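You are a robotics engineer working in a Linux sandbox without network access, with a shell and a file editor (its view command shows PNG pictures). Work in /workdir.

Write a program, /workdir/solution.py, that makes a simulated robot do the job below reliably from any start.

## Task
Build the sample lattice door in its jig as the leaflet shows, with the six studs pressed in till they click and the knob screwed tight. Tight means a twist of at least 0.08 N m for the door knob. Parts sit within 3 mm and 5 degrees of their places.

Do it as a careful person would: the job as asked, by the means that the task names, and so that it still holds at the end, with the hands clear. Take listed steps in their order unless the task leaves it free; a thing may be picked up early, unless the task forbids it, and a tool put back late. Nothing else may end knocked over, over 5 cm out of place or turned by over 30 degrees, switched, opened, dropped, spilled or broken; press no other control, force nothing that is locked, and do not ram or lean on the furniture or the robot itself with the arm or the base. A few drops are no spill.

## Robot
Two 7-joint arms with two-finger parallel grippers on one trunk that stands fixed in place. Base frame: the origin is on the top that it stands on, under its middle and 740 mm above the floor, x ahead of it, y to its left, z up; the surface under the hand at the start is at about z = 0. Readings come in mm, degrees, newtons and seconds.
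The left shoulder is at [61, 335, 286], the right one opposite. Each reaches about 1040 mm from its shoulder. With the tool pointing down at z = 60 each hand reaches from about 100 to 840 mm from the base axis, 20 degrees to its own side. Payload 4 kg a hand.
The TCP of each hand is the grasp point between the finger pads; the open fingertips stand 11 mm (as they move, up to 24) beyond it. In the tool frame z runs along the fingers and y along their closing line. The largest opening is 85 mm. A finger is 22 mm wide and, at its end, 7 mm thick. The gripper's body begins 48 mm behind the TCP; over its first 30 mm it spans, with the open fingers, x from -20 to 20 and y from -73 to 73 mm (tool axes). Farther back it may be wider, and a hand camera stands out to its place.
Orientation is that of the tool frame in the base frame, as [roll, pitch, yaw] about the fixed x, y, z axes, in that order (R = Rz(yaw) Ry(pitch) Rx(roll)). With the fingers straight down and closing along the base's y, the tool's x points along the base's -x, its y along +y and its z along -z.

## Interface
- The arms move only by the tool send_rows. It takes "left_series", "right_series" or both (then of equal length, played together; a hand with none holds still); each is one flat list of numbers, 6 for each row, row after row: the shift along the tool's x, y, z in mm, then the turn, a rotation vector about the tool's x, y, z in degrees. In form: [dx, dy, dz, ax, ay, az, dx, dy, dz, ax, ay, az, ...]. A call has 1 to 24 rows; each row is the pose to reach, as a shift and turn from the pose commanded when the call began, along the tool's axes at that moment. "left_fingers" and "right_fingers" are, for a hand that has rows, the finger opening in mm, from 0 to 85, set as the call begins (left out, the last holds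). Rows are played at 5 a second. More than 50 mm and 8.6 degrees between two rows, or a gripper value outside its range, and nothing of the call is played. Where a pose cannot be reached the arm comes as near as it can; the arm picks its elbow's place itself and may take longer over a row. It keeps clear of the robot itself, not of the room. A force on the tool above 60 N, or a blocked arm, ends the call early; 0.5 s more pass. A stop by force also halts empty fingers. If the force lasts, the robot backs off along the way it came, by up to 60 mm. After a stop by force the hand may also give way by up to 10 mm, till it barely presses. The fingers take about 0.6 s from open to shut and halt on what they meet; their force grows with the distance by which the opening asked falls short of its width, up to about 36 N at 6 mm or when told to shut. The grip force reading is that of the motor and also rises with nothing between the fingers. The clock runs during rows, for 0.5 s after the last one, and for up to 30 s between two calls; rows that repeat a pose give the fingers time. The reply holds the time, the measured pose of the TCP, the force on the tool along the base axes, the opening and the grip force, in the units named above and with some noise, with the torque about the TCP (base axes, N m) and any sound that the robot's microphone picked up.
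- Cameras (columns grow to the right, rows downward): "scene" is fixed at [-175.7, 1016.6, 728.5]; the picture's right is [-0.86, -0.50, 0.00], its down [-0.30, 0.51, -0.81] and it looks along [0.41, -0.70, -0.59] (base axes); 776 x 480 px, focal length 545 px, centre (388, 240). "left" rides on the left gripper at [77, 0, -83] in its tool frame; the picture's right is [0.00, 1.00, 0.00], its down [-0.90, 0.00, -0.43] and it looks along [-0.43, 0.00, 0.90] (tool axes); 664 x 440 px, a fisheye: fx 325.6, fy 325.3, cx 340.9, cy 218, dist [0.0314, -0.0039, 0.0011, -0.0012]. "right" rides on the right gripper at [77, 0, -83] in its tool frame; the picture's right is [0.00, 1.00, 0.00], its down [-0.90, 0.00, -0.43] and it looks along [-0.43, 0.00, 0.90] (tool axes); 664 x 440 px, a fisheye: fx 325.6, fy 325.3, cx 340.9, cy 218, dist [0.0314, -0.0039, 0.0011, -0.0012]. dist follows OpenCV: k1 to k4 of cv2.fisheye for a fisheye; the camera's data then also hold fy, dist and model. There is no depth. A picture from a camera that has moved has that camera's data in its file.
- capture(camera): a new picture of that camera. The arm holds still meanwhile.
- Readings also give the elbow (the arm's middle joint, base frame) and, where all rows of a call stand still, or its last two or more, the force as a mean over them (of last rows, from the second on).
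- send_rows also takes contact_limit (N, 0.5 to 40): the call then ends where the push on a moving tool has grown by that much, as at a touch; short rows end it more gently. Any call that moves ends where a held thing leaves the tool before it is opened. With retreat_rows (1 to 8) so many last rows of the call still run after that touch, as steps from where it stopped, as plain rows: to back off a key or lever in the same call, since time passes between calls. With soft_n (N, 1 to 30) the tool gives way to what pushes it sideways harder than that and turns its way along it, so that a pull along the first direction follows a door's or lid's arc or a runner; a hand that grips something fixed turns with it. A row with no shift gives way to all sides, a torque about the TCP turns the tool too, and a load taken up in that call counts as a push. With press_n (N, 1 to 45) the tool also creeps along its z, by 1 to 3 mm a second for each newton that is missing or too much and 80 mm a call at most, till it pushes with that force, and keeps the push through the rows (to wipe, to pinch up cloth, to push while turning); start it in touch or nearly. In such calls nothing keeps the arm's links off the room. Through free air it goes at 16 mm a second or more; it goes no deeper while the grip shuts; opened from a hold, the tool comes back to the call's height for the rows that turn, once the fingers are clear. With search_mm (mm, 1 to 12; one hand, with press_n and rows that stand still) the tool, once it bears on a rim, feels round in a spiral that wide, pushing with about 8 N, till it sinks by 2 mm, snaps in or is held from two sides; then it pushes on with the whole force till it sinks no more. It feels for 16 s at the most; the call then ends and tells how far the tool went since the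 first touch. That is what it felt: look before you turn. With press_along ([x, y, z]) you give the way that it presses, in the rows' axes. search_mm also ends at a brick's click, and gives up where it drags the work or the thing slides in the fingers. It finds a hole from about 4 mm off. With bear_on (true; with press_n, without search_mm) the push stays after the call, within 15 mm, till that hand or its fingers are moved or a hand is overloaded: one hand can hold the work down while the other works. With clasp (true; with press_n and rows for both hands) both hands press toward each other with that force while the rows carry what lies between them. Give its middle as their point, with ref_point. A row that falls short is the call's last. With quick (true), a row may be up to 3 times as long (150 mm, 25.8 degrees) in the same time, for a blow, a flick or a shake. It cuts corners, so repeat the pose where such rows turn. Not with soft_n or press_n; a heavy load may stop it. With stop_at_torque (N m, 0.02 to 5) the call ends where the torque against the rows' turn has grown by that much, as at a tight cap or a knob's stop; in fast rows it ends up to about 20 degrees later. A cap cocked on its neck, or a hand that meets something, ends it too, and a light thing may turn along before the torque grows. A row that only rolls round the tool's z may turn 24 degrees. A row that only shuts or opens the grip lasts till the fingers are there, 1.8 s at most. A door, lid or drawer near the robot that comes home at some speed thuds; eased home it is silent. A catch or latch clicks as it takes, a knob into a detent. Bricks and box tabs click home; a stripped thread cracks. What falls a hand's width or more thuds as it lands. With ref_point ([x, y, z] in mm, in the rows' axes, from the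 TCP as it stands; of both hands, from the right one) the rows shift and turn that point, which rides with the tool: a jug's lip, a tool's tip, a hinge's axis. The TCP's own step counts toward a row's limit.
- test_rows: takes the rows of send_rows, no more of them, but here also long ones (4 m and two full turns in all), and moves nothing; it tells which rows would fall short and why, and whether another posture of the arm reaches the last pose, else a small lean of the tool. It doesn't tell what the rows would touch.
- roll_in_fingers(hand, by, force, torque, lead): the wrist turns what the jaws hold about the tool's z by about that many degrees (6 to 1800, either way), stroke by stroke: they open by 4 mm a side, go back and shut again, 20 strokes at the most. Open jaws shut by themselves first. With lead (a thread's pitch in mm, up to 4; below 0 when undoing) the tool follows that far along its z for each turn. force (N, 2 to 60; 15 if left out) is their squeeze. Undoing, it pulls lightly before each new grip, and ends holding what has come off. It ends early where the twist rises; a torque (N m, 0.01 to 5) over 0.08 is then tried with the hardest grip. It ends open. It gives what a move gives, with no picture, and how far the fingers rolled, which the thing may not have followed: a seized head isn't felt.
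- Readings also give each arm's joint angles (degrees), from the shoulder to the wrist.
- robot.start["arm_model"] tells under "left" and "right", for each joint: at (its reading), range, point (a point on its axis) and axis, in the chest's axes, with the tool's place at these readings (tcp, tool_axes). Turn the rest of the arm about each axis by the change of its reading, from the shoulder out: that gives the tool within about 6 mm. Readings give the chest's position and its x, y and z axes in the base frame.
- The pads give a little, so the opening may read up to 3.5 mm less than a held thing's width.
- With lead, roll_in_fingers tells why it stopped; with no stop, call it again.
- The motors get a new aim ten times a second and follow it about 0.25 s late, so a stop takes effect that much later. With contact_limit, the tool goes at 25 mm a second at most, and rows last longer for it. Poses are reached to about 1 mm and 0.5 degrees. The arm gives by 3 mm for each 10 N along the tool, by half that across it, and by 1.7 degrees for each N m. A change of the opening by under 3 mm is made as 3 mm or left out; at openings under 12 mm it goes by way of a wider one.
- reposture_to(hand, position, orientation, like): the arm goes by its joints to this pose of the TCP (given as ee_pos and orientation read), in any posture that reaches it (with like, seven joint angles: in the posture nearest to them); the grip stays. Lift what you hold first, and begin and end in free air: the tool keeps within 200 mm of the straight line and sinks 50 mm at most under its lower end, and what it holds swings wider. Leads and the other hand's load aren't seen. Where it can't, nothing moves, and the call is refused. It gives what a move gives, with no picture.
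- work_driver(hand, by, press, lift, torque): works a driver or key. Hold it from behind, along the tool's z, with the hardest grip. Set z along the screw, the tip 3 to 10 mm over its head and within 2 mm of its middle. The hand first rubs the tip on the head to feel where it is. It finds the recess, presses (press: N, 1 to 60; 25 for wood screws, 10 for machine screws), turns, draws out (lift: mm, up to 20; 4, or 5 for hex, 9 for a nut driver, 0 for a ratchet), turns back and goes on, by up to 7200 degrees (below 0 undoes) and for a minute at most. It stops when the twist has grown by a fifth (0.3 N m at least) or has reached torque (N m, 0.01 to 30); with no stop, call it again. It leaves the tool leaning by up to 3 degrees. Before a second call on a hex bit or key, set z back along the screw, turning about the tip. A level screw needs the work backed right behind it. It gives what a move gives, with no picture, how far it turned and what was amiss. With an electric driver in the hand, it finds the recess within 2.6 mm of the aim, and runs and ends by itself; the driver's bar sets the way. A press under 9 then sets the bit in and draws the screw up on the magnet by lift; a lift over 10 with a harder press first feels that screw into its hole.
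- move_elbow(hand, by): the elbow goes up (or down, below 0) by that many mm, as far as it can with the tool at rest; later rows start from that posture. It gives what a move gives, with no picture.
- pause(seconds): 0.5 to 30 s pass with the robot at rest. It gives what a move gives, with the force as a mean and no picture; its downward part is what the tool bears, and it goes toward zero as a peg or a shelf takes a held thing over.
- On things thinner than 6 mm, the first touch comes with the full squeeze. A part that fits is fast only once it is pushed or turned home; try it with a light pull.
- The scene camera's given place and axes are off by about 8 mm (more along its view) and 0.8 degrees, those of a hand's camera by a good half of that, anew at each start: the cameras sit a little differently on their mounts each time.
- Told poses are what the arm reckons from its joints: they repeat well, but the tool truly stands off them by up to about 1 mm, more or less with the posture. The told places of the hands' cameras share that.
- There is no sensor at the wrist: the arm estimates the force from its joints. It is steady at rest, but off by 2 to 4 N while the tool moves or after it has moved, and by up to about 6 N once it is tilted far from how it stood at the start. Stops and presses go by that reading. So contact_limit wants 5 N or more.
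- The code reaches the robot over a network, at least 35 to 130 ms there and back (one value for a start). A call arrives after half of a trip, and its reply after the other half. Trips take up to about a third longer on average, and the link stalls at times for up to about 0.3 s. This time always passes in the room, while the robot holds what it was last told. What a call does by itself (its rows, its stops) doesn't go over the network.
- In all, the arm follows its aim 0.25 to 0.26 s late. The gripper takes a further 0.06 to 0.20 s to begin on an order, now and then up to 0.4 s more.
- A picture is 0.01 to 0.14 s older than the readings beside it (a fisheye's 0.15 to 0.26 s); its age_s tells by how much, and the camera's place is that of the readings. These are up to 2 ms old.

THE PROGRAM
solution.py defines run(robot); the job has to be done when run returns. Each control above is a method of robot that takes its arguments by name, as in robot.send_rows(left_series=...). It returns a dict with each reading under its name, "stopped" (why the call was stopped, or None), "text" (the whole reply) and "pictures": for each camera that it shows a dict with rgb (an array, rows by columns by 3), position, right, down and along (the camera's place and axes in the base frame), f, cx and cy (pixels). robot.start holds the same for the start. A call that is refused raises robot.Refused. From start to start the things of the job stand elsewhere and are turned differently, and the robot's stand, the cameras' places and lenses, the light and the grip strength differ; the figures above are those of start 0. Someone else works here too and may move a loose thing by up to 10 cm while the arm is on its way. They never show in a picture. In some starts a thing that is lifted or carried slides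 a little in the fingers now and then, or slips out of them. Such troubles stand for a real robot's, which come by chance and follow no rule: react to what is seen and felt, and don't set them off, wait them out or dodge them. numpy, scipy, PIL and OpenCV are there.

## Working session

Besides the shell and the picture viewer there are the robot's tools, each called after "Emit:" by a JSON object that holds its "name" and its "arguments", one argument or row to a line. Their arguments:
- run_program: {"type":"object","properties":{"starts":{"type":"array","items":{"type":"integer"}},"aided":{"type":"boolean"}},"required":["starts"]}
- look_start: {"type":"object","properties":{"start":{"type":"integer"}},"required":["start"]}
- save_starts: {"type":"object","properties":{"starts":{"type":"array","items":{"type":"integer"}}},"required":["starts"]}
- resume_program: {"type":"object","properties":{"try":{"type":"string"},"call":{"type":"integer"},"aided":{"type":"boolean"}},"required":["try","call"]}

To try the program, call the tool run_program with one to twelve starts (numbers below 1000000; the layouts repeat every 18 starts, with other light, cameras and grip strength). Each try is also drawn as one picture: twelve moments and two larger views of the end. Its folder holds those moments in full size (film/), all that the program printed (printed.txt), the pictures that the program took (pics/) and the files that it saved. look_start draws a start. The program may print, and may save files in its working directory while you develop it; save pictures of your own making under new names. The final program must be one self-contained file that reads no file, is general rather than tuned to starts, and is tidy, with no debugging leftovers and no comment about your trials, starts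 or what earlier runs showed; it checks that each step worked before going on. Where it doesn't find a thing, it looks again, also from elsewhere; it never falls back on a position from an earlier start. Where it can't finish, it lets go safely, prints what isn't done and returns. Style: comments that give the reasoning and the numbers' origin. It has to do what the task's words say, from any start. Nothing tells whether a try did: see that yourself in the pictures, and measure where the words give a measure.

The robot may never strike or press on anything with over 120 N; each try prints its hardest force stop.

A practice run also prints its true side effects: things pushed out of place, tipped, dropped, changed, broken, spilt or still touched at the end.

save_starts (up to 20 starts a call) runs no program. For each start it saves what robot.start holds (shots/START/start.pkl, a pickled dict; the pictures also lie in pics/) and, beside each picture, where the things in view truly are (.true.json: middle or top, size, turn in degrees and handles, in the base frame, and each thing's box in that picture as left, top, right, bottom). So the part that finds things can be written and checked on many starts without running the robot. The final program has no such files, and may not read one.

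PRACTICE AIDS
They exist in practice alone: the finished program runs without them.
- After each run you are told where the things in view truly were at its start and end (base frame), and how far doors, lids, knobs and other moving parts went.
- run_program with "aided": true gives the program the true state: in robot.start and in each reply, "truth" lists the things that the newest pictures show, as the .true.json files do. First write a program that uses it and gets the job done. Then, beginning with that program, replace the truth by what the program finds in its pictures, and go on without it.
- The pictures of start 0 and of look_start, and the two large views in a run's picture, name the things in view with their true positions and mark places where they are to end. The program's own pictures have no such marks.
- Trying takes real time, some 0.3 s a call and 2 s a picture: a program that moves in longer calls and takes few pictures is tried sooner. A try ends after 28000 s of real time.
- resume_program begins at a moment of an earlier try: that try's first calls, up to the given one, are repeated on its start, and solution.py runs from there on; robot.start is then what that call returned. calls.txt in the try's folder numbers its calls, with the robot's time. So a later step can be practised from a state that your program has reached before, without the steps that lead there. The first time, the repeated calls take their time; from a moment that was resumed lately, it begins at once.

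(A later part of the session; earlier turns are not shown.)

```bash
cd /workdir; cat src/d_finding.py src/e_solids.py src/f_arms.py
```

```text
# ---------------------------------------------------------------------------
# Finding things on the bench
# ---------------------------------------------------------------------------

class Family:
    """Kinds of things with one outline (length, width) and one range of yellowness against the bench."""

    def __init__(self, kinds, outline, yellow, turns=(0,), leeway=(6, 6, 0, 0, 0, 3)):
        self.kinds, self.outline, self.yellow, self.turns, self.leeway = kinds, outline, yellow, turns, leeway


LIGHT, DARK, BRASS, ANY = (0.07, 0.6), (-0.2, 0.2), (0.17, 3), (-3, 3)
JIG_FAMILY = Family(("jig",), (380, 200), ANY, (0, 180), (14, 14, 0, 0, 0, 3))
# Large before small: a short part's outline also fits into a long one's.
FAMILIES = (
    Family(("hinge stile", "lock stile"), (340, 28), LIGHT, (0, 180)),
    Family(("rack",), (222, 32), LIGHT),
    Family(("kick rail", "lock rail", "head rail"), (170, 28), LIGHT, (0, 180)),
    Family(("panel",), (82, 48), DARK, leeway=(6, 6, 0, 0, 0, 5)),
    Family(("muntin",), (95, 16), LIGHT, leeway=(6, 5, 0, 0, 0, 4)),
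    Family(("long bar",), (186, 10), DARK, leeway=(7, 4, 0, 0, 0, 2)),
    Family(("short bar",), (127, 10), DARK, leeway=(7, 4, 0, 0, 0, 3)),
    Family(("stud",), (28, 10), BRASS, (0, 180), (7, 4, 0, 0, 0, 24)),
    Family(("knob",), (20, 20), BRASS, leeway=(10, 10, 0, 0, 0, 0)),
)
FAMILY_OF = {kind: family for family in FAMILIES for kind in family.kinds}
ON_BENCH = (5, 5, 0.3, 0.2, 0.1, 10)  # the spread of a thing that lies flat
COLUMNS = np.array([(60, 330), (60, -330), (0, 0)])  # the arms' feet and the mast hide what lies behind them


def sharpness(picture, points):
    """How good a look the camera has at these points: near and steep is best."""
    sight = picture.eye - points
    quality = np.maximum(sight[..., 2], 0) / length(sight) ** 2 * 300
    for column in COLUMNS:
        to_column, way = column - points[..., :2], sight[..., :2]
        along = np.clip((to_column * way).sum(-1) / (length(way) ** 2 + 1e-6), 0, 1)
        quality = quality * (length(to_column - along[..., None] * way) > 47)
    return quality


def best_pictures(pictures, thing, count=3):
    def worth(picture):
        points = np.vstack([thing.corners, thing.place])
        return (picture.shows(picture.project(points)) * sharpness(picture, points) ** 0.5).mean()
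    return sorted(pictures, key=worth, reverse=True)[:count]


class TopView:
    """The pictures merged into one view from above, on a square round the given pose."""

    HEIGHT = 6.0  # every part has wood or brass at about this height

    def __init__(self, pictures, middle, half, cell):
        self.middle, self.cell = middle, cell
        ticks = np.arange(-half, half + cell / 2, cell)
        x, y = np.meshgrid(ticks, ticks)
        self.points = apply(middle, np.dstack([x, y, np.full_like(x, self.HEIGHT)]))
        sums, self.seen = np.zeros(x.shape + (4,), np.float32), np.zeros(x.shape)
        for picture in pictures:
            pixels = picture.project(self.points)
            colours = picture.sample(picture.colours, pixels)
            quality = picture.shows(pixels) * sharpness(picture, self.points)
            self.seen = np.maximum(self.seen, quality)
            # Bare bench is proof of an empty place, while anything else may only stand in the line of sight.
            weight = quality ** 4 * (4 - 3 * colours[..., 0])
            sums += weight[..., None] * np.dstack([colours, np.ones_like(weight)])
        self.covered, self.red, self.yellow = np.moveaxis(sums[..., :3] / (sums[..., 3:] + 1e-9), -1, 0)
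        self.covered[self.seen < 0.2] = 0.5

    def under(self, pose, outline):
        mask = np.zeros(self.seen.shape, np.uint8)
        corners = np.array([(-1, -1, 0), (1, -1, 0), (1, 1, 0), (-1, 1, 0)]) * (*outline, 0) / 2
        cells = apply(inverse(self.middle) @ pose, corners)[:, :2] / self.cell + len(mask) // 2
        return cv2.fillConvexPoly(mask, np.round(cells).astype(np.int32), 1) > 0

    def erase(self, thing):
        self.covered[self.under(thing.pose, 2 * np.abs(thing.shape.boxes[:, :2]).max((0, 2)) + 3)] = 0.15

    def proposals(self, family, count, allowed):
        """(score, pose) where the family's outline is filled and has bare bench round it, best first."""
        # A part may reach over onto the grey table, which is not green either, but less red than any wood.
        image = (self.covered * np.clip(0.4 + 2.5 * (self.red + self.yellow / 2), 0.5, 1)).astype(np.float32)
        image = self.covered.astype(np.float32) if family.yellow == ANY else image
        size, centre = len(image), len(image) // 2
        long, wide = (2 * round(side / self.cell / 2 - 0.5) + 1 for side in family.outline)
        rim = max(2, round(6 / self.cell))
        found = []
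        for angle in np.arange(0, 180, np.clip(500 / family.outline[0], 2.5, 15)):
            turned = cv2.warpAffine(image, cv2.getRotationMatrix2D((centre, centre), angle, 1), (size, size))
            score = cv2.blur(turned, (long, wide))
            for axis, (side, strip) in enumerate(((wide, (long, rim)), (long, (rim, wide)))):
                beside, away = cv2.blur(turned, strip), side // 2 + rim
                score -= (np.roll(beside, away, axis) + np.roll(beside, -away, axis)) / 4
            peaks = (score > 0.4) & (score >= cv2.dilate(score, np.ones((7, 7), np.uint8)))
            found += [(score[i, j], self.middle @ rz(angle) @ at((j - centre) * self.cell, (i - centre) * self.cell))
                      for i, j in np.argwhere(peaks)]
        poses, tried = [], []
        for score, pose in sorted(found, key=lambda entry: -entry[0])[:3000]:
            if len(poses) == count:
                break
            if not allowed(pose) or any((np.abs(apply(back, pose[:3, 3])[:2]) < np.add(family.outline, 8) / 2).all()
                                        for back in tried):
                continue
            tried.append(inverse(pose))
            inside = self.under(pose, np.subtract(family.outline, 3))
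            if family.yellow[0] < self.yellow[inside].mean() < family.yellow[1] and self.red[inside].mean() > 0.1:
                poses.append((score, pose))
                trace("   proposal", family.kinds[0], round(score, 2), pose[:2, 3], self.yellow[inside].mean())  # DBG
        return poses

    def leaflet_foot(self):
        """The middle of the leaflet's lower edge, which stands some 210 mm behind the jig's middle."""
        along = np.linspace(-205, 205, 42)
        inside = grid_of(along, (5, 12), (0,))
        outside = np.vstack([grid_of(along, (-6,), (0,)), grid_of((-222, 222), np.linspace(0, 20, 8), (0,))])

        def contrast(pose):
            cells = (apply(pose, points)[:, :2] / self.cell + len(self.seen) // 2 for points in (inside, outside))
            within, without = (self.covered[tuple(cell.astype(int).T[::-1])].mean() for cell in cells)
            return within - without

        places = grid_of(np.arange(-100, 101, 10), np.arange(160, 270, 5), np.arange(-12, 12.1, 1.5))
        return self.middle @ max((flat(*place) for place in places), key=contrast)


def identify(pictures, family, pose, others, kinds=None):
    """Fit each kind of the family, either way round, near the pose.  Gives the best and its agreement."""
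    fits, kinds = [], kinds or family.kinds
    for kind, turn in itertools.product(kinds, family.turns):
        thing = Thing(kind, pose @ rz(turn), ON_BENCH)
        views = best_pictures(pictures, thing)
        if not fits or len(family.kinds) == 1:
            search(views, thing, others, family.leeway)
        else:
            thing.pose = fits[0][2].pose @ rz(turn)
        refine(views, [thing], [thing], others, (3, 2, 2))
        fits.append((*agreement(views, thing, others), thing))
    trace("   fits", [(t.kind[:4], round(e), round(float(q), 2)) for q, e, t in fits])  # DBG
    quality, _, thing = max(fits, key=lambda fit: fit[1])
    return thing, quality


# ---------------------------------------------------------------------------
# Keeping clear of things
# ---------------------------------------------------------------------------

class Solids:
    """Oriented boxes: their middles' poses and their half sizes."""

    def __init__(self, poses=(), halves=()):
        self.poses, self.halves = np.reshape(poses, (-1, 4, 4)), np.reshape(halves, (-1, 3))

    def __add__(self, other):
        return Solids(np.concatenate([self.poses, other.poses]), np.concatenate([self.halves, other.halves]))

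    def along(self, poses):
        """A copy at each of the poses."""
        poses = np.reshape(poses, (-1, 1, 4, 4))
        return Solids(poses @ self.poses, np.tile(self.halves, (len(poses), 1)))

    def extents(self):
        return (np.abs(self.poses[:, :3, :3]) @ self.halves[..., None])[..., 0]

    def gap(self, other, enough=6.0):
        """The least distance between the two sets by separating axes; 0 or less where they meet."""
        apart = self.poses[:, None, :3, 3] - other.poses[:, :3, 3]
        i, j = np.nonzero((np.abs(apart) < self.extents[:, None] + other.extents + enough).all(2))
        a, b = self.poses[i, :3, :3], other.poses[j, :3, :3]
        own, theirs = a.transpose(0, 2, 1), b.transpose(0, 2, 1)
        axes = np.concatenate([own, theirs, unit(np.cross(own[:, :, None], theirs[:, None])).reshape(-1, 9, 3)], 1)
        gaps = (np.abs(axes @ apart[i, j, :, None]) - np.abs(axes @ a) @ self.halves[i, :, None]
                - np.abs(axes @ b) @ other.halves[j, :, None])
        return gaps.max((1, 2), initial=-1).min(initial=enough)


def solids(boxes, pose=at(), margin=0.0):
    boxes = np.sort(np.reshape(boxes, (-1, 3, 2)), axis=2)
    return Solids([pose @ at(*middle) for middle in boxes.mean(2)], np.diff(boxes)[..., 0] / 2 + margin)


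def solids_of(things, margin=0.0):
    return sum((solids(thing.shape.boxes, thing.pose, margin) for thing in things), Solids())


def rod(start, end, radius):
    """An eight-sided prism round a cylinder, made of four boxes."""
    axis = unit(end - start)
    pose = at(*(start + end) / 2)
    pose[:3, 2], pose[:3, 0] = axis, unit(np.cross(axis, (0.6, 0.8, 0.01)))
    pose[:3, 1] = np.cross(axis, pose[:3, 0])
    return Solids([pose @ rz(45 * k) for k in range(4)], [(radius, 0.42 * radius, length(end - start) / 2)] * 4)


@functools.lru_cache(None)
def hand_solids(opening):
    """The hand in the tool frame: fingers, a block on its back, the camera, the camera's module, the wrist."""
    fingers = finger_boxes(opening)
    return (solids(fingers[[0, 1, 6, 7]]) + solids(fingers[[2, 3, 4, 8, 9, 10]], margin=2)
            + solids([(-56, 100, -18, 18, -120, -78), (0, 82, -46, 46, -160, -136)], margin=4)
            + rod(np.array([0, 0, -70]), np.array([0, 0, -170]), 42)
            + rod(np.array([0, 0, -170]), np.array([0, 0, -350]), 52))


def fixtures(jig, leaflet):
    """What stands round the jig, with 12 mm to spare; measured from the jig with the cameras."""
    sheet = (0, 60, 0, 300)  # the leaflets are A3 sheets that lean back by 32 degrees
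    return (solids([(-215, 215, *sheet)], leaflet @ rx(-32), 12)
            + solids([(560, 1200, *sheet), (-1200, -560, *sheet)], jig @ at(y=190) @ rx(-32), 12)  # the neighbours'
            + solids([(-2000, 2000, 415, 900, 0, 2000), (1220, 1700, -2000, 2000, 0, 2000),  # the walls
                      (575, 1100, -130, 200, 0, 18), (690, 1100, -170, 200, 0, 100),  # the neighbours' kits
                      (-1100, -580, -100, 200, 0, 35), (-1100, -680, -100, 200, 0, 100)], jig, 12))


BENCH = solids([(-2000, 2000, -2000, 2000, -100, 0)])
# The camera mast between the arms: its foot with a bracket, and the pole that leans back from it.
MAST = solids([(-130, 46, -46, 46, 0, 70), (-130, 70, -30, 30, 70, 140), (-300, 25, -25, 25, 140, 1200)], margin=12)


# ---------------------------------------------------------------------------
# The arms
# ---------------------------------------------------------------------------

class Mishap(Exception):
    """A step did not go as planned; the job goes on from what is seen next."""


def rows_between(start, end, shift=46.0, turn=8.2):
    """A straight way in rows of at most that shift and turn (the robot allows 50 mm and 8.6 degrees)."""
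    step = step_between(start, end)
    count = max(1, math.ceil(max(length(step[:3]) / shift, length(step[3:]) / turn)))
    return [stepped(start, step * (i + 1) / count) for i in range(count)]


class Arm:
    def __init__(self, robot, name):
        self.robot, self.name = robot, name
        self.outward = 1 if name == "left" else -1
        model, chest = robot.start["arm_model"][name], at(*robot.start["chest position"])
        chest[:3, :3] = np.transpose(robot.start["chest axes"])
        self.zero, self.limits = np.array(model["at"]), np.array(model["range"])
        self.points, self.axes = apply(chest, model["point"]), unit(np.array(model["axis"]) @ chest[:3, :3].T)
        self.tool = at(*model["tcp"])
        self.tool[:3, :3] = np.transpose(model["tool_axes"])
        self.tool = chest @ self.tool
        self.shoulder = np.r_[self.points[0, :2], self.points[1, 2]]
        self.upper, self.fore = length(self.points[[3, 5]] - self.points[[1, 3]])
        self.hand = length(self.tool[:3, 3] - self.points[5])
        self.column = rod(self.shoulder * (1, 1, 0), self.shoulder + (0, 0, 50), 48 + 10)
        self.opening = 85
        # The task: a hand camera sits some 5 mm and half a degree off its told place.
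        self.mount = Frame(at(), (4, 4, 4, 0.5, 0.5, 0.5))
        self.parked = False
        self.read(robot.start)
        self.aim = self.pose
        self.camera = inverse(self.pose) @ camera_pose(robot.start["pictures"][name])

    # --- Readings and motion

    def read(self, reply):
        self.pose = at(*reply[f"{self.name}_ee_pos"])
        self.pose[:3, :3] = Rotation.from_euler("xyz", reply[f"{self.name}_orientation"], degrees=True).as_matrix()
        self.joints = np.array(reply[f"{self.name}_joint angles"], float)
        self.width = reply[f"{self.name}_grip_width"]
        self.text, self.stopped = reply["text"], reply["stopped"]
        self.reply = reply  # DBG

    def play(self, rows, opening=None, **options):
        """Play these poses, and tell whether they ran to their end."""
        if opening is not None:
            options[f"{self.name}_fingers"], self.opening = float(opening), opening
        for first in range(0, len(rows), 24):
            series = [float(value) for row in rows[first:first + 24] for value in step_between(self.aim, row)]
            self.read(self.robot.send_rows(**{f"{self.name}_series": series}, **options))
            self.aim = rows[first:first + 24][-1]
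            trace_move(self, self.aim, options)  # DBG
            # Rows count from the robot's own aim, which a stop, a press or a limit changes unasked.
            if self.stopped or "press_n" in options or length(self.pose[:3, 3] - self.aim[:3, 3]) > 6:
                self.aim = self.pose
            if self.stopped:
                break
        return not self.stopped

    def move(self, goal, shift=46.0, **options):
        """Straight to the goal; the repeated row lets the arm, which is 0.25 s late, come to rest."""
        return self.play(rows_between(self.aim, goal, shift) + [goal], **options)

    def glide(self, rows, **options):
        """Rows through free air, where nothing should stop the arm."""
        if not self.play(rows + rows[-1:], **options):
            raise Mishap(f"the {self.name} arm was stopped: {self.stopped}")

    def arrive(self, goal, shift=46.0, within=0.8, **options):
        """Go straight to a pose in free air, and correct what the arm is still off when it has come to rest."""
        self.glide(rows_between(self.aim, goal, shift), **options)
        for attempt in range(4):
            miss = step_between(self.pose, goal)
            if max(length(miss[:3]), 1.5 * length(miss[3:])) < within:
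                return
            self.aim = self.pose if attempt % 2 else self.aim
            self.glide(rows_between(self.aim, goal))
        if length(self.pose[:3, 3] - goal[:3, 3]) > within + 1.5:
            raise Mishap(f"the {self.name} arm does not get to its goal")

    def press(self, force, rows):
        """Play the rows while pushing straight down."""
        self.play(rows, press_n=float(force), press_along=[float(value) for value in -self.aim[2, :3]])

    def set_fingers(self, opening):
        self.play([self.aim], opening)

    def picture(self):
        picture = Picture(self.robot.capture(camera=self.name)["pictures"][self.name], self.mount, self.width)
        self.pose = picture.told @ inverse(self.camera)
        trace_picture(self, picture)  # DBG
        return picture

    def lift_elbow(self):
        """The arm's elbow sinks sideways over many moves; high up it has the most room and reach."""
        _, points, _ = self.chain(self.joints)
        line = unit(points[5] - self.shoulder)
        out = points[3] - self.shoulder - (points[3] - self.shoulder) @ line * line
        sunk = length(out) * math.hypot(line[0], line[1]) - out[2]
        if sunk > 25:
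            self.read(self.robot.move_elbow(hand=self.name, by=float(sunk + 20)))
            self.aim = self.pose
            trace("elbow", round(sunk), self.joints)  # DBG

    # --- Kinematics, from the robot's own arm model

    def chain(self, joints):
        """The tool's pose, and each joint's point and axis, at these readings."""
        turns = Rotation.from_rotvec(self.axes * (joints - self.zero)[:, None], degrees=True).as_matrix()
        pose, points, axes = at(), [], []
        for point, axis, turn in zip(self.points, self.axes, turns):
            points.append(apply(pose, point))
            axes.append(pose[:3, :3] @ axis)
            pose[:3, :3] = pose[:3, :3] @ turn
            pose[:3, 3] = points[-1] - pose[:3, :3] @ point
        return pose @ self.tool, np.array(points), np.array(axes)

    def links(self, joints):
        """Upper arm and forearm, 50 mm thick round their axes, with 10 mm to spare."""
        points = self.chain(joints)[1]
        return sum((rod(a - 40 * unit(b - a), b + 40 * unit(b - a), 60) for a, b in (points[[1, 3]], points[[3, 5]])),
                   Solids())

    def body(self):
        return self.links(self.joints) + hand_solids(self.opening).along(self.pose)

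    def ease(self, pose):
        """Degrees left to the elbow's and the wrist's limits at this pose, with the elbow up."""
        wrist = pose[:3, 3] - self.hand * pose[:3, 2] - self.shoulder
        cosine = (wrist @ wrist - self.upper ** 2 - self.fore ** 2) / (2 * self.upper * self.fore)
        elbow = math.acos(np.clip(cosine, -1, 1))
        slope = math.atan2(wrist[2], length(wrist[:2])) - math.atan2(self.upper * math.sin(elbow),
                                                                     self.fore + self.upper * cosine)
        forearm = np.r_[unit(wrist[:2]) * math.cos(slope), math.sin(slope)]
        bend = math.degrees(math.acos(np.clip(forearm @ pose[:3, 2], -1, 1)))
        # Nearly stretched, and with the wrist nearly straight, the arm can't move every way.
        return min(self.limits[3, 1] - math.degrees(elbow), math.degrees(elbow) - 12, self.limits[5, 1] - bend, bend - 15)

    def follow(self, joints, rows):
        """The postures in which the robot plays these rows (it takes the least joint motion), or None."""
        postures = []
        for row in rows:
            before = joints
            for _ in range(3):
                pose, points, axes = self.chain(joints)
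                error = np.r_[(row - pose)[:3, 3] / 1000, Rotation.from_matrix((row @ inverse(pose))[:3, :3]).as_rotvec()]
                jacobian = np.hstack([np.cross(axes, pose[:3, 3] - points) / 1000, axes]).T
                joints = joints + np.degrees(
                    jacobian.T @ np.linalg.solve(jacobian @ jacobian.T + 1e-5 * np.eye(6), error))
            spare, had = (np.minimum(q - self.limits[:, 0], self.limits[:, 1] - q) for q in (joints, before))
            # The joints about the arm's length turn out up to some 10 degrees off this forecast.
            if length(error) > 0.005 or np.abs(joints - before).max() > 30 or (
                    (spare < (10, 5, 10, 1.5, 10, 4, 12)) & (spare < had - 0.2)).any():
                return None
            postures.append(joints)
        return postures

    def polar(self, pose):
        """The pose as the wrist's bearing and distance, the TCP's height, and the tool's lean and twist."""
        wrist = pose[:3, 3] - self.hand * pose[:3, 2] - self.shoulder
        bearing = math.degrees(math.atan2(wrist[1], wrist[0]))
        local = rz(-bearing) @ pose
        lean = unit(np.array([local[1, 2], -local[0, 2], 0])) * math.degrees(math.acos(np.clip(-local[2, 2], -1, 1)))
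        twist = yaw_of(stepped(at(), np.r_[0, 0, 0, -lean]) @ local)
        return np.array([bearing, length(wrist[:2]), pose[2, 3], lean[0], lean[1], twist])

    def from_polar(self, values):
        bearing, distance, height, lean_x, lean_y, twist = values
        wrist = flat(*self.shoulder[:2], bearing) @ at(distance)
        pose = stepped(wrist, np.array([0, 0, 0, lean_x, lean_y, 0])) @ rz(twist) @ DOWN @ at(z=self.hand)
        pose[2, 3] = height
        return pose

    def swing(self, corners, shift):
        """Rows through these polar corners, evenly spaced within the limits of a row."""
        rows = []
        for start, end in zip(corners, corners[1:]):
            probes = [self.from_polar(start + (end - start) * part) for part in np.linspace(0, 1, 6)]
            steps = np.array([step_between(a, b) for a, b in zip(probes, probes[1:])])
            count = math.ceil(5 * max(length(steps[:, :3]).max() / shift, length(steps[:, 3:]).max() / 7.8))
            rows += [self.from_polar(start + (end - start) * (i + 1) / count) for i in range(count)]
        return rows

    def route(self, joints, start, end, carried, obstacles, shift=44.0):
        """Rows from start to end that touch nothing, and the posture they end in; None if there are none."""
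        a, goal = self.polar(start), self.polar(end)
        # The twist goes into the last joint, so only one way round may stay within its range.
        twists = sorted((goal[5] + full for full in (-360, 0, 360)), key=lambda twist: abs(twist - a[5]))[:2]
        for twist in twists:
            b, failures = np.r_[goal[:5], twist], 0
            for corners in detours(a, b):
                rows = self.swing(corners, shift) + [end]
                if carried.along(rows).gap(obstacles + self.column, 1) <= 0:
                    continue
                postures = self.follow(joints, rows)
                if postures and sum(map(self.links, postures[::-3]), Solids()).gap(obstacles, 1) > 0:
                    return rows, postures[-1]
                failures += 1
                if failures == 4:
                    break
        return None


def detours(a, b):
    """Ways between two polar poses, the plainest and lowest first."""
    yield [a, b]
    for rise, out in sorted(itertools.product((0, 50, 130, 220), (0, -90, 90, -180, 180)),
                            key=lambda detour: 2.5 * detour[0] + abs(detour[1])):
        shift = np.array([0, out, rise, 0, 0, 0])
        yield [a, (a + b) / 2 + shift, b]
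        yield [a, a + shift, b + shift, b]
        for part in (0.5, 1, 0):
            # Keep the heading on the way, and do all the turning at one spot.
            spot = (a + (b - a) * part + shift)[:3]
            yield [a] + [np.r_[spot, end[3:5], end[5] + end[0] - spot[0]] for end in (a, b)] + [b]
```

```bash
cd /workdir; cat src/g_bench.py src/h_planning.py
```

```text
# ---------------------------------------------------------------------------
# What is known of the bench, and getting about on it
# ---------------------------------------------------------------------------

STOCK = {"hinge stile": 1, "lock stile": 1, "kick rail": 1, "lock rail": 1, "head rail": 1, "stud": 6, "muntin": 1,
         "panel": 2, "long bar": 2, "short bar": 3, "knob": 1, "rack": 1}
SIGHT = at(77, 0, -83) @ ry(-13)  # the line of sight midway between the picture's top and the fingers
SURE = 0.42  # agreement with the pictures: a thing that is there has 0.5 to 0.8, a wrong pose about 0.25


class Bench:
    def __init__(self, robot):
        self.robot = robot
        self.arms = [Arm(robot, name) for name in HANDS]
        self.jig, self.room = None, Solids()
        self.loose, self.fitted = [], []

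    @property
    def things(self):
        return [self.jig] + self.fitted + self.loose if self.jig else []

    @property
    def door(self):
        return raised(self.jig.pose, BOARD_TOP)

    def other(self, arm):
        return self.arms[arm is self.arms[0]]

    # --- Getting about

    def surroundings(self, arm):
        """What always stands in this arm's way, but for its own column."""
        return BENCH + MAST + self.other(arm).column + self.room

    def obstacles(self, arm, without=None):
        """All that the arm keeps clear of in transit."""
        things = solids_of([thing for thing in self.things if thing is not without], 7)
        return self.surroundings(arm) + self.other(arm).body() + things

    def travel(self, arm, goal, opening=None):
        """Take the empty hand to this pose by a way that is clear; False if there is none."""
        carried = hand_solids(max(arm.opening, opening or 0))
        route = arm.route(arm.joints, arm.aim, goal, carried, self.obstacles(arm))
        if route:
            arm.parked = False
            arm.glide(route[0], opening=opening)
        return bool(route)

    def rests(self, arm):
        """Poses out to the arm's own side, where it is out of the other's way."""
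        poses = (arm.from_polar((arm.outward * bearing, 340, 260, 0, 0, 0)) for bearing in (70, 45, 20, 0))
        return [pose for pose in poses if hand_solids(85).along(pose).gap(self.room, 40) >= 40]

    def park(self, arm):
        if not arm.parked:
            arm.parked = any(self.travel(arm, pose) for pose in self.rests(arm))
            if not arm.parked:
                raise Mishap(f"the {arm.name} arm finds no way to its rest")
            arm.lift_elbow()

    def look(self, target, distance, arms=None, twists=range(-135, 136, 45), slants=(0, 22, 42)):
        """A picture of the target from about that far, as steeply as an arm can take it; None if none can."""
        options = []
        for arm, slant, twist in itertools.product(arms or self.arms, slants, twists):
            heading = math.degrees(math.atan2(*(target - arm.shoulder)[1::-1])) + twist
            for side in range(0, 360, 45) if slant else (0,):
                sight = at(*target) @ rz(side) @ ry(slant) @ rz(heading - side) @ DOWN @ at(z=-distance)
                pose = sight @ inverse(SIGHT)
                if arm.ease(pose) > 8:
                    way = step_between(arm.pose, pose)
                    cost = 2 * slant + length(way[:3]) / 20 + length(way[3:]) / 6 + 30 * (not self.other(arm).parked)
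                    options.append((cost, arm, pose, rod(sight[:3, 3], target + unit(sight[:3, 3] - target) * 40, 5)))
        tries = 0
        for _, arm, pose, line in sorted(options, key=lambda option: option[0]):
            fixed = self.surroundings(arm) + arm.column
            if tries < 6 and line.gap(fixed) > 0 and hand_solids(85).along(pose).gap(fixed + solids_of(self.things, 8)) > 0:
                tries += 1
                self.park(self.other(arm))
                if self.travel(arm, pose, 85):
                    return arm.picture()
        return None

    # --- The first look round

    def find_jig(self):
        """Each arm looks down on the bench before its own shoulder, then to either side of that."""
        pictures = []
        for bearing in (0, 40, -30):
            waiting = self.arms * 2  # one hand may have to make way for the other first
            while waiting:
                arm = waiting.pop(0)
                if self.travel(arm, arm.from_polar((bearing, 300, 290, 0, 0, 0))):
                    waiting = [entry for entry in waiting if entry is not arm]
                    arm.lift_elbow()
                    pictures.append(arm.picture())
            view = TopView(pictures, at(300), 1000, 5)
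            for _, pose in view.proposals(JIG_FAMILY, 3, lambda pose: True):
                best = best_pictures(pictures, Thing("jig", pose), 1)
                jig, quality = identify(best, JIG_FAMILY, pose, ())
                if quality > SURE:
                    # Till it has been seen, the leaflet is taken to stand as near as it ever could.
                    self.jig, self.room = jig, fixtures(jig.pose, jig.pose @ at(y=170))
                    return
        raise Mishap("the jig is not to be seen")

    def calibrate(self, arm, pictures):
        """Seen with the hand turned three ways, the jig tells how the camera truly sits on the hand."""
        for twist, along in ((-100, -70), (0, 0), (100, 70)):
            target = apply(self.door, (along * arm.outward, 0, 0))
            picture = self.look(target, 220, [arm], (twist,)) or self.look(target, 320, [arm], (twist,))
            if picture:
                seen = Thing("jig", self.jig.pose, (10, 10, 10, 1, 1, 2))
                search([picture], seen, (), (18, 18, 6, 0, 0, 2))
                refine([picture], [seen], [seen], (), (6, 4, 3, 2))
                picture.slack.pose = (inverse(picture.told) @ self.jig.pose @ inverse(seen.pose) @ picture.pose
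                                      @ inverse(arm.mount.pose))
                pictures.append(picture)
                trace("calibration view", agreement([picture], self.jig, ())[0])  # DBG
        self.adjust(pictures, [self.jig])

    def adjust(self, pictures, things):
        """Fit things, cameras and the arms' slack to all these pictures at once."""
        free = things + [arm.mount for arm in self.arms] + [picture.slack for picture in pictures]
        refine(pictures, things, free, self.things)
        self.jig.pose = flat(*self.jig.place[:2], yaw_of(self.jig.pose), self.jig.place[2])
        trace("mounts", *(step_between(at(), arm.mount.pose) for arm in self.arms), self.jig.place)  # DBG

    def survey_spots(self):
        """Spots whose pictures overlap and cover the bench between the two neighbouring kits."""
        return [apply(self.jig.pose, (x, y, 0)) for i, x in enumerate((-440, -150, 150, 440))
                for y in (-170, 130)[::1 if i % 2 else -1]]

    def first_survey(self):
        self.find_jig()
        close, wide = [], []
        for arm in self.arms:
            self.calibrate(arm, close)
            spots = [spot for spot in self.survey_spots() if arm.outward * spot[1] > 0]
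            wide += [self.look(spot, 310, [arm]) or self.look(spot, 310) for spot in spots[::-arm.outward]]
        pictures = close + [picture for picture in wide if picture]
        leaflet = self.take_stock(pictures).leaflet_foot()
        self.room = fixtures(self.jig.pose, leaflet)
        self.leaflet = leaflet  # DBG
        self.adjust(pictures, [self.jig] + [thing for thing in self.loose if isinstance(thing.shape, Blocks)])
        self.seek(FAMILIES, self.jig.place, pictures)

    # --- Keeping track of the loose things

    def missing(self, family):
        known = sum(thing.kind in family.kinds for thing in self.loose + self.fitted)
        return sum(STOCK[kind] for kind in family.kinds) - known

    def within_job(self, pose):
        x, y, _ = apply(inverse(self.jig.pose), pose[:3, 3])
        return -550 < x < 640 and -420 < y < 400

    def take_stock(self, pictures):
        """Forget the things at whose places these pictures show bare bench, and look for those that are missing."""
        view = TopView(pictures, self.jig.pose, 720, 2)
        for thing in list(self.loose):
            inside = view.under(thing.pose, np.subtract(FAMILY_OF[thing.kind].outline, 3))
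            if (view.covered[inside] < 0.3).mean() > 0.4:
                trace("gone", thing.kind, thing.place)  # DBG
                self.loose.remove(thing)
        for thing in self.things:
            view.erase(thing)
        for family in FAMILIES:
            if self.missing(family) > 0:
                fits = [(score, *identify(pictures, family, pose, self.things))
                        for score, pose in view.proposals(family, self.missing(family) + 2, self.within_job)]
                for _, thing, quality in sorted(fits, key=lambda fit: -fit[0] / 2 - fit[2]):
                    free = solids_of([thing], -2).gap(solids_of(self.loose)) > 0
                    if quality > SURE and free and self.missing(family) > 0:
                        trace("found", thing.kind, thing.place, round(yaw_of(thing.pose), 1), round(quality, 2))  # DBG
                        self.loose.append(thing)
                        view.erase(thing)
        return view

    def seek(self, families, near, pictures=()):
        """Look at each stretch of bench that these pictures show badly, nearest first, till nothing is missing."""
        spots = apply(self.jig.pose, grid_of(np.arange(-500, 600, 60), np.arange(-350, 380, 60), (6,)))
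        hidden = self.room + MAST + solids_of([self.jig]) + self.arms[0].column + self.arms[1].column
        spots = [spot for spot in spots if solids([(-1, 1) * 3], at(*spot)).gap(hidden, 1) > 0]
        spots, pictures, counted = np.array(sorted(spots, key=lambda spot: length(spot - near))), list(pictures), 0
        while any(self.missing(family) > 0 for family in families):
            for picture in pictures[counted:]:
                spots = spots[picture.shows(picture.project(spots)) * sharpness(picture, spots) < 0.65]
            if not len(spots):
                break
            picture, spots, counted = self.look(spots[0], 290), spots[1:], len(pictures)
            if picture:
                pictures.append(picture)
                self.take_stock(pictures)


# ---------------------------------------------------------------------------
# Choosing an arm, a grasp and a way
# ---------------------------------------------------------------------------

CARRY = 53.0  # a carried thing's underside: the pressed studs' heads are the highest things, at 44 mm

# Per kind: its width where it is taken, the fingertips' height above its underside, and the places along it
# where the pads bear on plain wood.  The tips keep above the jig's fences (stiles), the ledges (rails) and
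# the frame (panels).
HOLDS = {"hinge stile": (28, 8, (0, 25, -15, 45, 65)), "lock stile": (28, 8, (0, 25, -15, 45, 65)),
         "kick rail": (28, 12, (0, 20, -20, 38, -38, 65, -65)), "lock rail": (28, 12, (0, 20, -20, 38, -38, 65, -65)),
         "head rail": (28, 12, (0, 20, -20, 38, -38, 65, -65)),
         "muntin": (16, 3, (0, 14, -14, 28, -28, 42, -42)), "panel": (29.6, 10, (0, 18, -18)),
         "long bar": (10, 2.5, (0, 21, -21, 43, -43, 66, -66, 86, -86)),
         "short bar": (10, 2.5, (0, 41, -41, 58, -58)), "knob": (24, 15, (0,))}


class Grasp:
    """The tool's pose in a thing's frame, with the lower corner of the fingertips at the given height."""

    def __init__(self, width, tips, x=0.0, y=0.0, turn=0.0, pitch=0.0, cost=0.0):
        self.width, self.cost = width, cost + abs(pitch) / 2
        self.pose = (flat(x, y, turn, tips + 11 * abs(math.sin(math.radians(pitch))))
                     @ DOWN @ ry(pitch) @ at(z=-fingertip(width)))


@functools.lru_cache(None)
def grasps_for(kind, to_fit):
    """to_fit: the thing goes straight into the door, and not just to a handier spot on the bench."""
    if kind == "stud" and to_fit:
        # Leaning toward the head, so that the camera is on top once the stud hangs upright; the pads
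        # cover the head's straight part and leave 8 mm or more of the shank free.
        return [Grasp(13.6, 1.3, x, pitch=-lean, cost=lean / 2) for x, lean in ((5.4, 18), (2.0, 30), (-0.3, 45))]
    if kind == "stud":
        leans = list(itertools.product((0, 180), (0, 20, -20, 40, -40)))
        return ([Grasp(13.6, 1.3, x, 0, turn, pitch) for x in (4, -5, 12) for turn, pitch in leans]
                + [Grasp(28.2, 1.3, -2.1, y, turn + 90, pitch, 40) for y in (0, 6, -6) for turn, pitch in leans])
    width, tips, places = HOLDS[kind]
    turns = range(0, 360, 30) if kind == "knob" else (0, 180)
    return [Grasp(width, tips, x, 0, turn, pitch, abs(x) / 3)
            for x in places for turn in turns for pitch in (0, 10, -10, 20, -20, 32, -32, 45, -45)]


def hover(thing_pose, kind, grasp):
    """The tool's pose with the thing lifted from that pose to the carrying height."""
    return raised(thing_pose @ grasp.pose, CARRY - Thing(kind, thing_pose).corners[:, 2].min())


class Plan:
    def __init__(self, arm, thing, grasp, opening, goal):
        self.arm, self.thing, self.grasp, self.opening, self.goal = arm, thing, grasp, opening, goal
        self.pick, self.place = thing.pose @ grasp.pose, goal @ grasp.pose
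        self.over_pick, self.over_place = hover(thing.pose, thing.kind, grasp), hover(goal, thing.kind, grasp)
        self.carried = hand_solids(grasp.width) + solids(thing.shape.boxes, inverse(grasp.pose), 2)


class Planner(Bench):
    def strain(self, arm, pose, opening, obstacles, least):
        """What it costs to come down to this pose: more near a thing or a joint's limit; None if it can't be done."""
        ease = min(arm.ease(pose), arm.ease(raised(pose, 50)))
        if ease < 2.5:
            return None
        hand = hand_solids(opening).along([pose, raised(pose, 25), raised(pose, 55)])
        gap = hand.gap(obstacles, 4)
        if gap < least or hand.gap(BENCH, 2) < 0.5:
            return None
        return 4 * (4 - gap) + max(0, 12 - ease)

    def options(self, thing, goals, grasps):
        """The plans whose two ends are in reach and clear, the easiest first."""
        things = solids_of(other for other in self.things if other is not thing)
        options = []
        for arm in self.arms:
            obstacles = MAST + self.room + arm.column + self.other(arm).column + things
            for grasp in grasps:
                pick = thing.pose @ grasp.pose
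                # 6 mm on either side of the thing, or 3 mm where its neighbours leave no more.
                for spare in (12, 6):
                    picking = self.strain(arm, pick, grasp.width + spare, obstacles, 1.2)
                    if picking is not None:
                        break
                else:
                    continue
                way = step_between(arm.pose, pick)
                picking += (grasp.cost + 2 * (12 - spare) + length(way[:3]) / 60 + length(way[3:]) / 25
                            + 12 * (not self.other(arm).parked))
                for goal in goals:
                    placing = self.strain(arm, goal @ grasp.pose, grasp.width + 4, obstacles, 0.1)
                    if placing is not None:
                        turning = length(step_between(pick, goal @ grasp.pose)[3:]) / 12
                        options.append((picking + placing / 2 + turning, Plan(arm, thing, grasp, grasp.width + spare, goal)))
        return sorted(options, key=lambda option: option[0])

    def passable(self, plan):
        """Whether the arm gets there, down and up, over to the goal and down again, all within its joints' ranges."""
        arm = plan.arm
        self.park(self.other(arm))
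        there = arm.route(arm.joints, arm.aim, plan.over_pick, hand_solids(max(arm.opening, 50)), self.obstacles(arm))
        down = there and arm.follow(there[1], rows_between(plan.over_pick, plan.pick))
        over = down and arm.route(there[1], plan.over_pick, plan.over_place, plan.carried, self.obstacles(arm, plan.thing))
        down = over and arm.follow(over[1], rows_between(plan.over_place, plan.place))
        return bool(down) and arm.links(down[-1]).gap(self.obstacles(arm, plan.thing)) > 0

    def first_passable(self, options, tries=14):
        return next((plan for _, plan in options[:tries] if self.passable(plan)), None)

    def free_spots(self, thing, near):
        """Poses on the bench where the thing would lie 30 mm clear of all else, nearest first."""
        others = solids_of(other for other in self.things if other is not thing)
        others += MAST + self.room + self.arms[0].column + self.arms[1].column
        spots = apply(self.jig.pose, grid_of(np.arange(-480, 541, 60), np.arange(-280, 301, 40), (0,)))
        for spot in sorted(spots, key=lambda spot: length(spot - near)):
            for yaw in range(0, 360, 45):
                pose = flat(*spot[:2], yaw_of(thing.pose) + yaw)
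                x, y, _ = apply(inverse(self.jig.pose) @ pose, Thing(thing.kind, at()).corners).T
                if x.min() > -515 and y.min() > -350 and solids(thing.shape.boxes, pose, 30).gap(others, 1) > 0:
                    yield pose

    def plan_by_way_of_bench(self, thing, goals):
        """A plan that lays the thing down where some arm can take it as the door needs it."""
        grasps, tried = grasps_for(thing.kind, False), 0
        takers = {plan.grasp for _, plan in self.options(thing, [thing.pose], grasps)}
        self.loose.remove(thing)
        try:
            for spot in self.free_spots(thing, (thing.place + goals[0][:3, 3]) / 2) if takers else ():
                there = self.options(thing, [spot], [grasp for grasp in grasps if grasp in takers])
                onward = there and self.options(Thing(thing.kind, spot), goals, grasps_for(thing.kind, True)[:36])
                if onward and onward[0][0] < 70:
                    plan, tried = self.first_passable(there, 4), tried + 1
                    if plan or tried == 8:
                        return plan
        finally:
            self.loose.append(thing)
        return None
```

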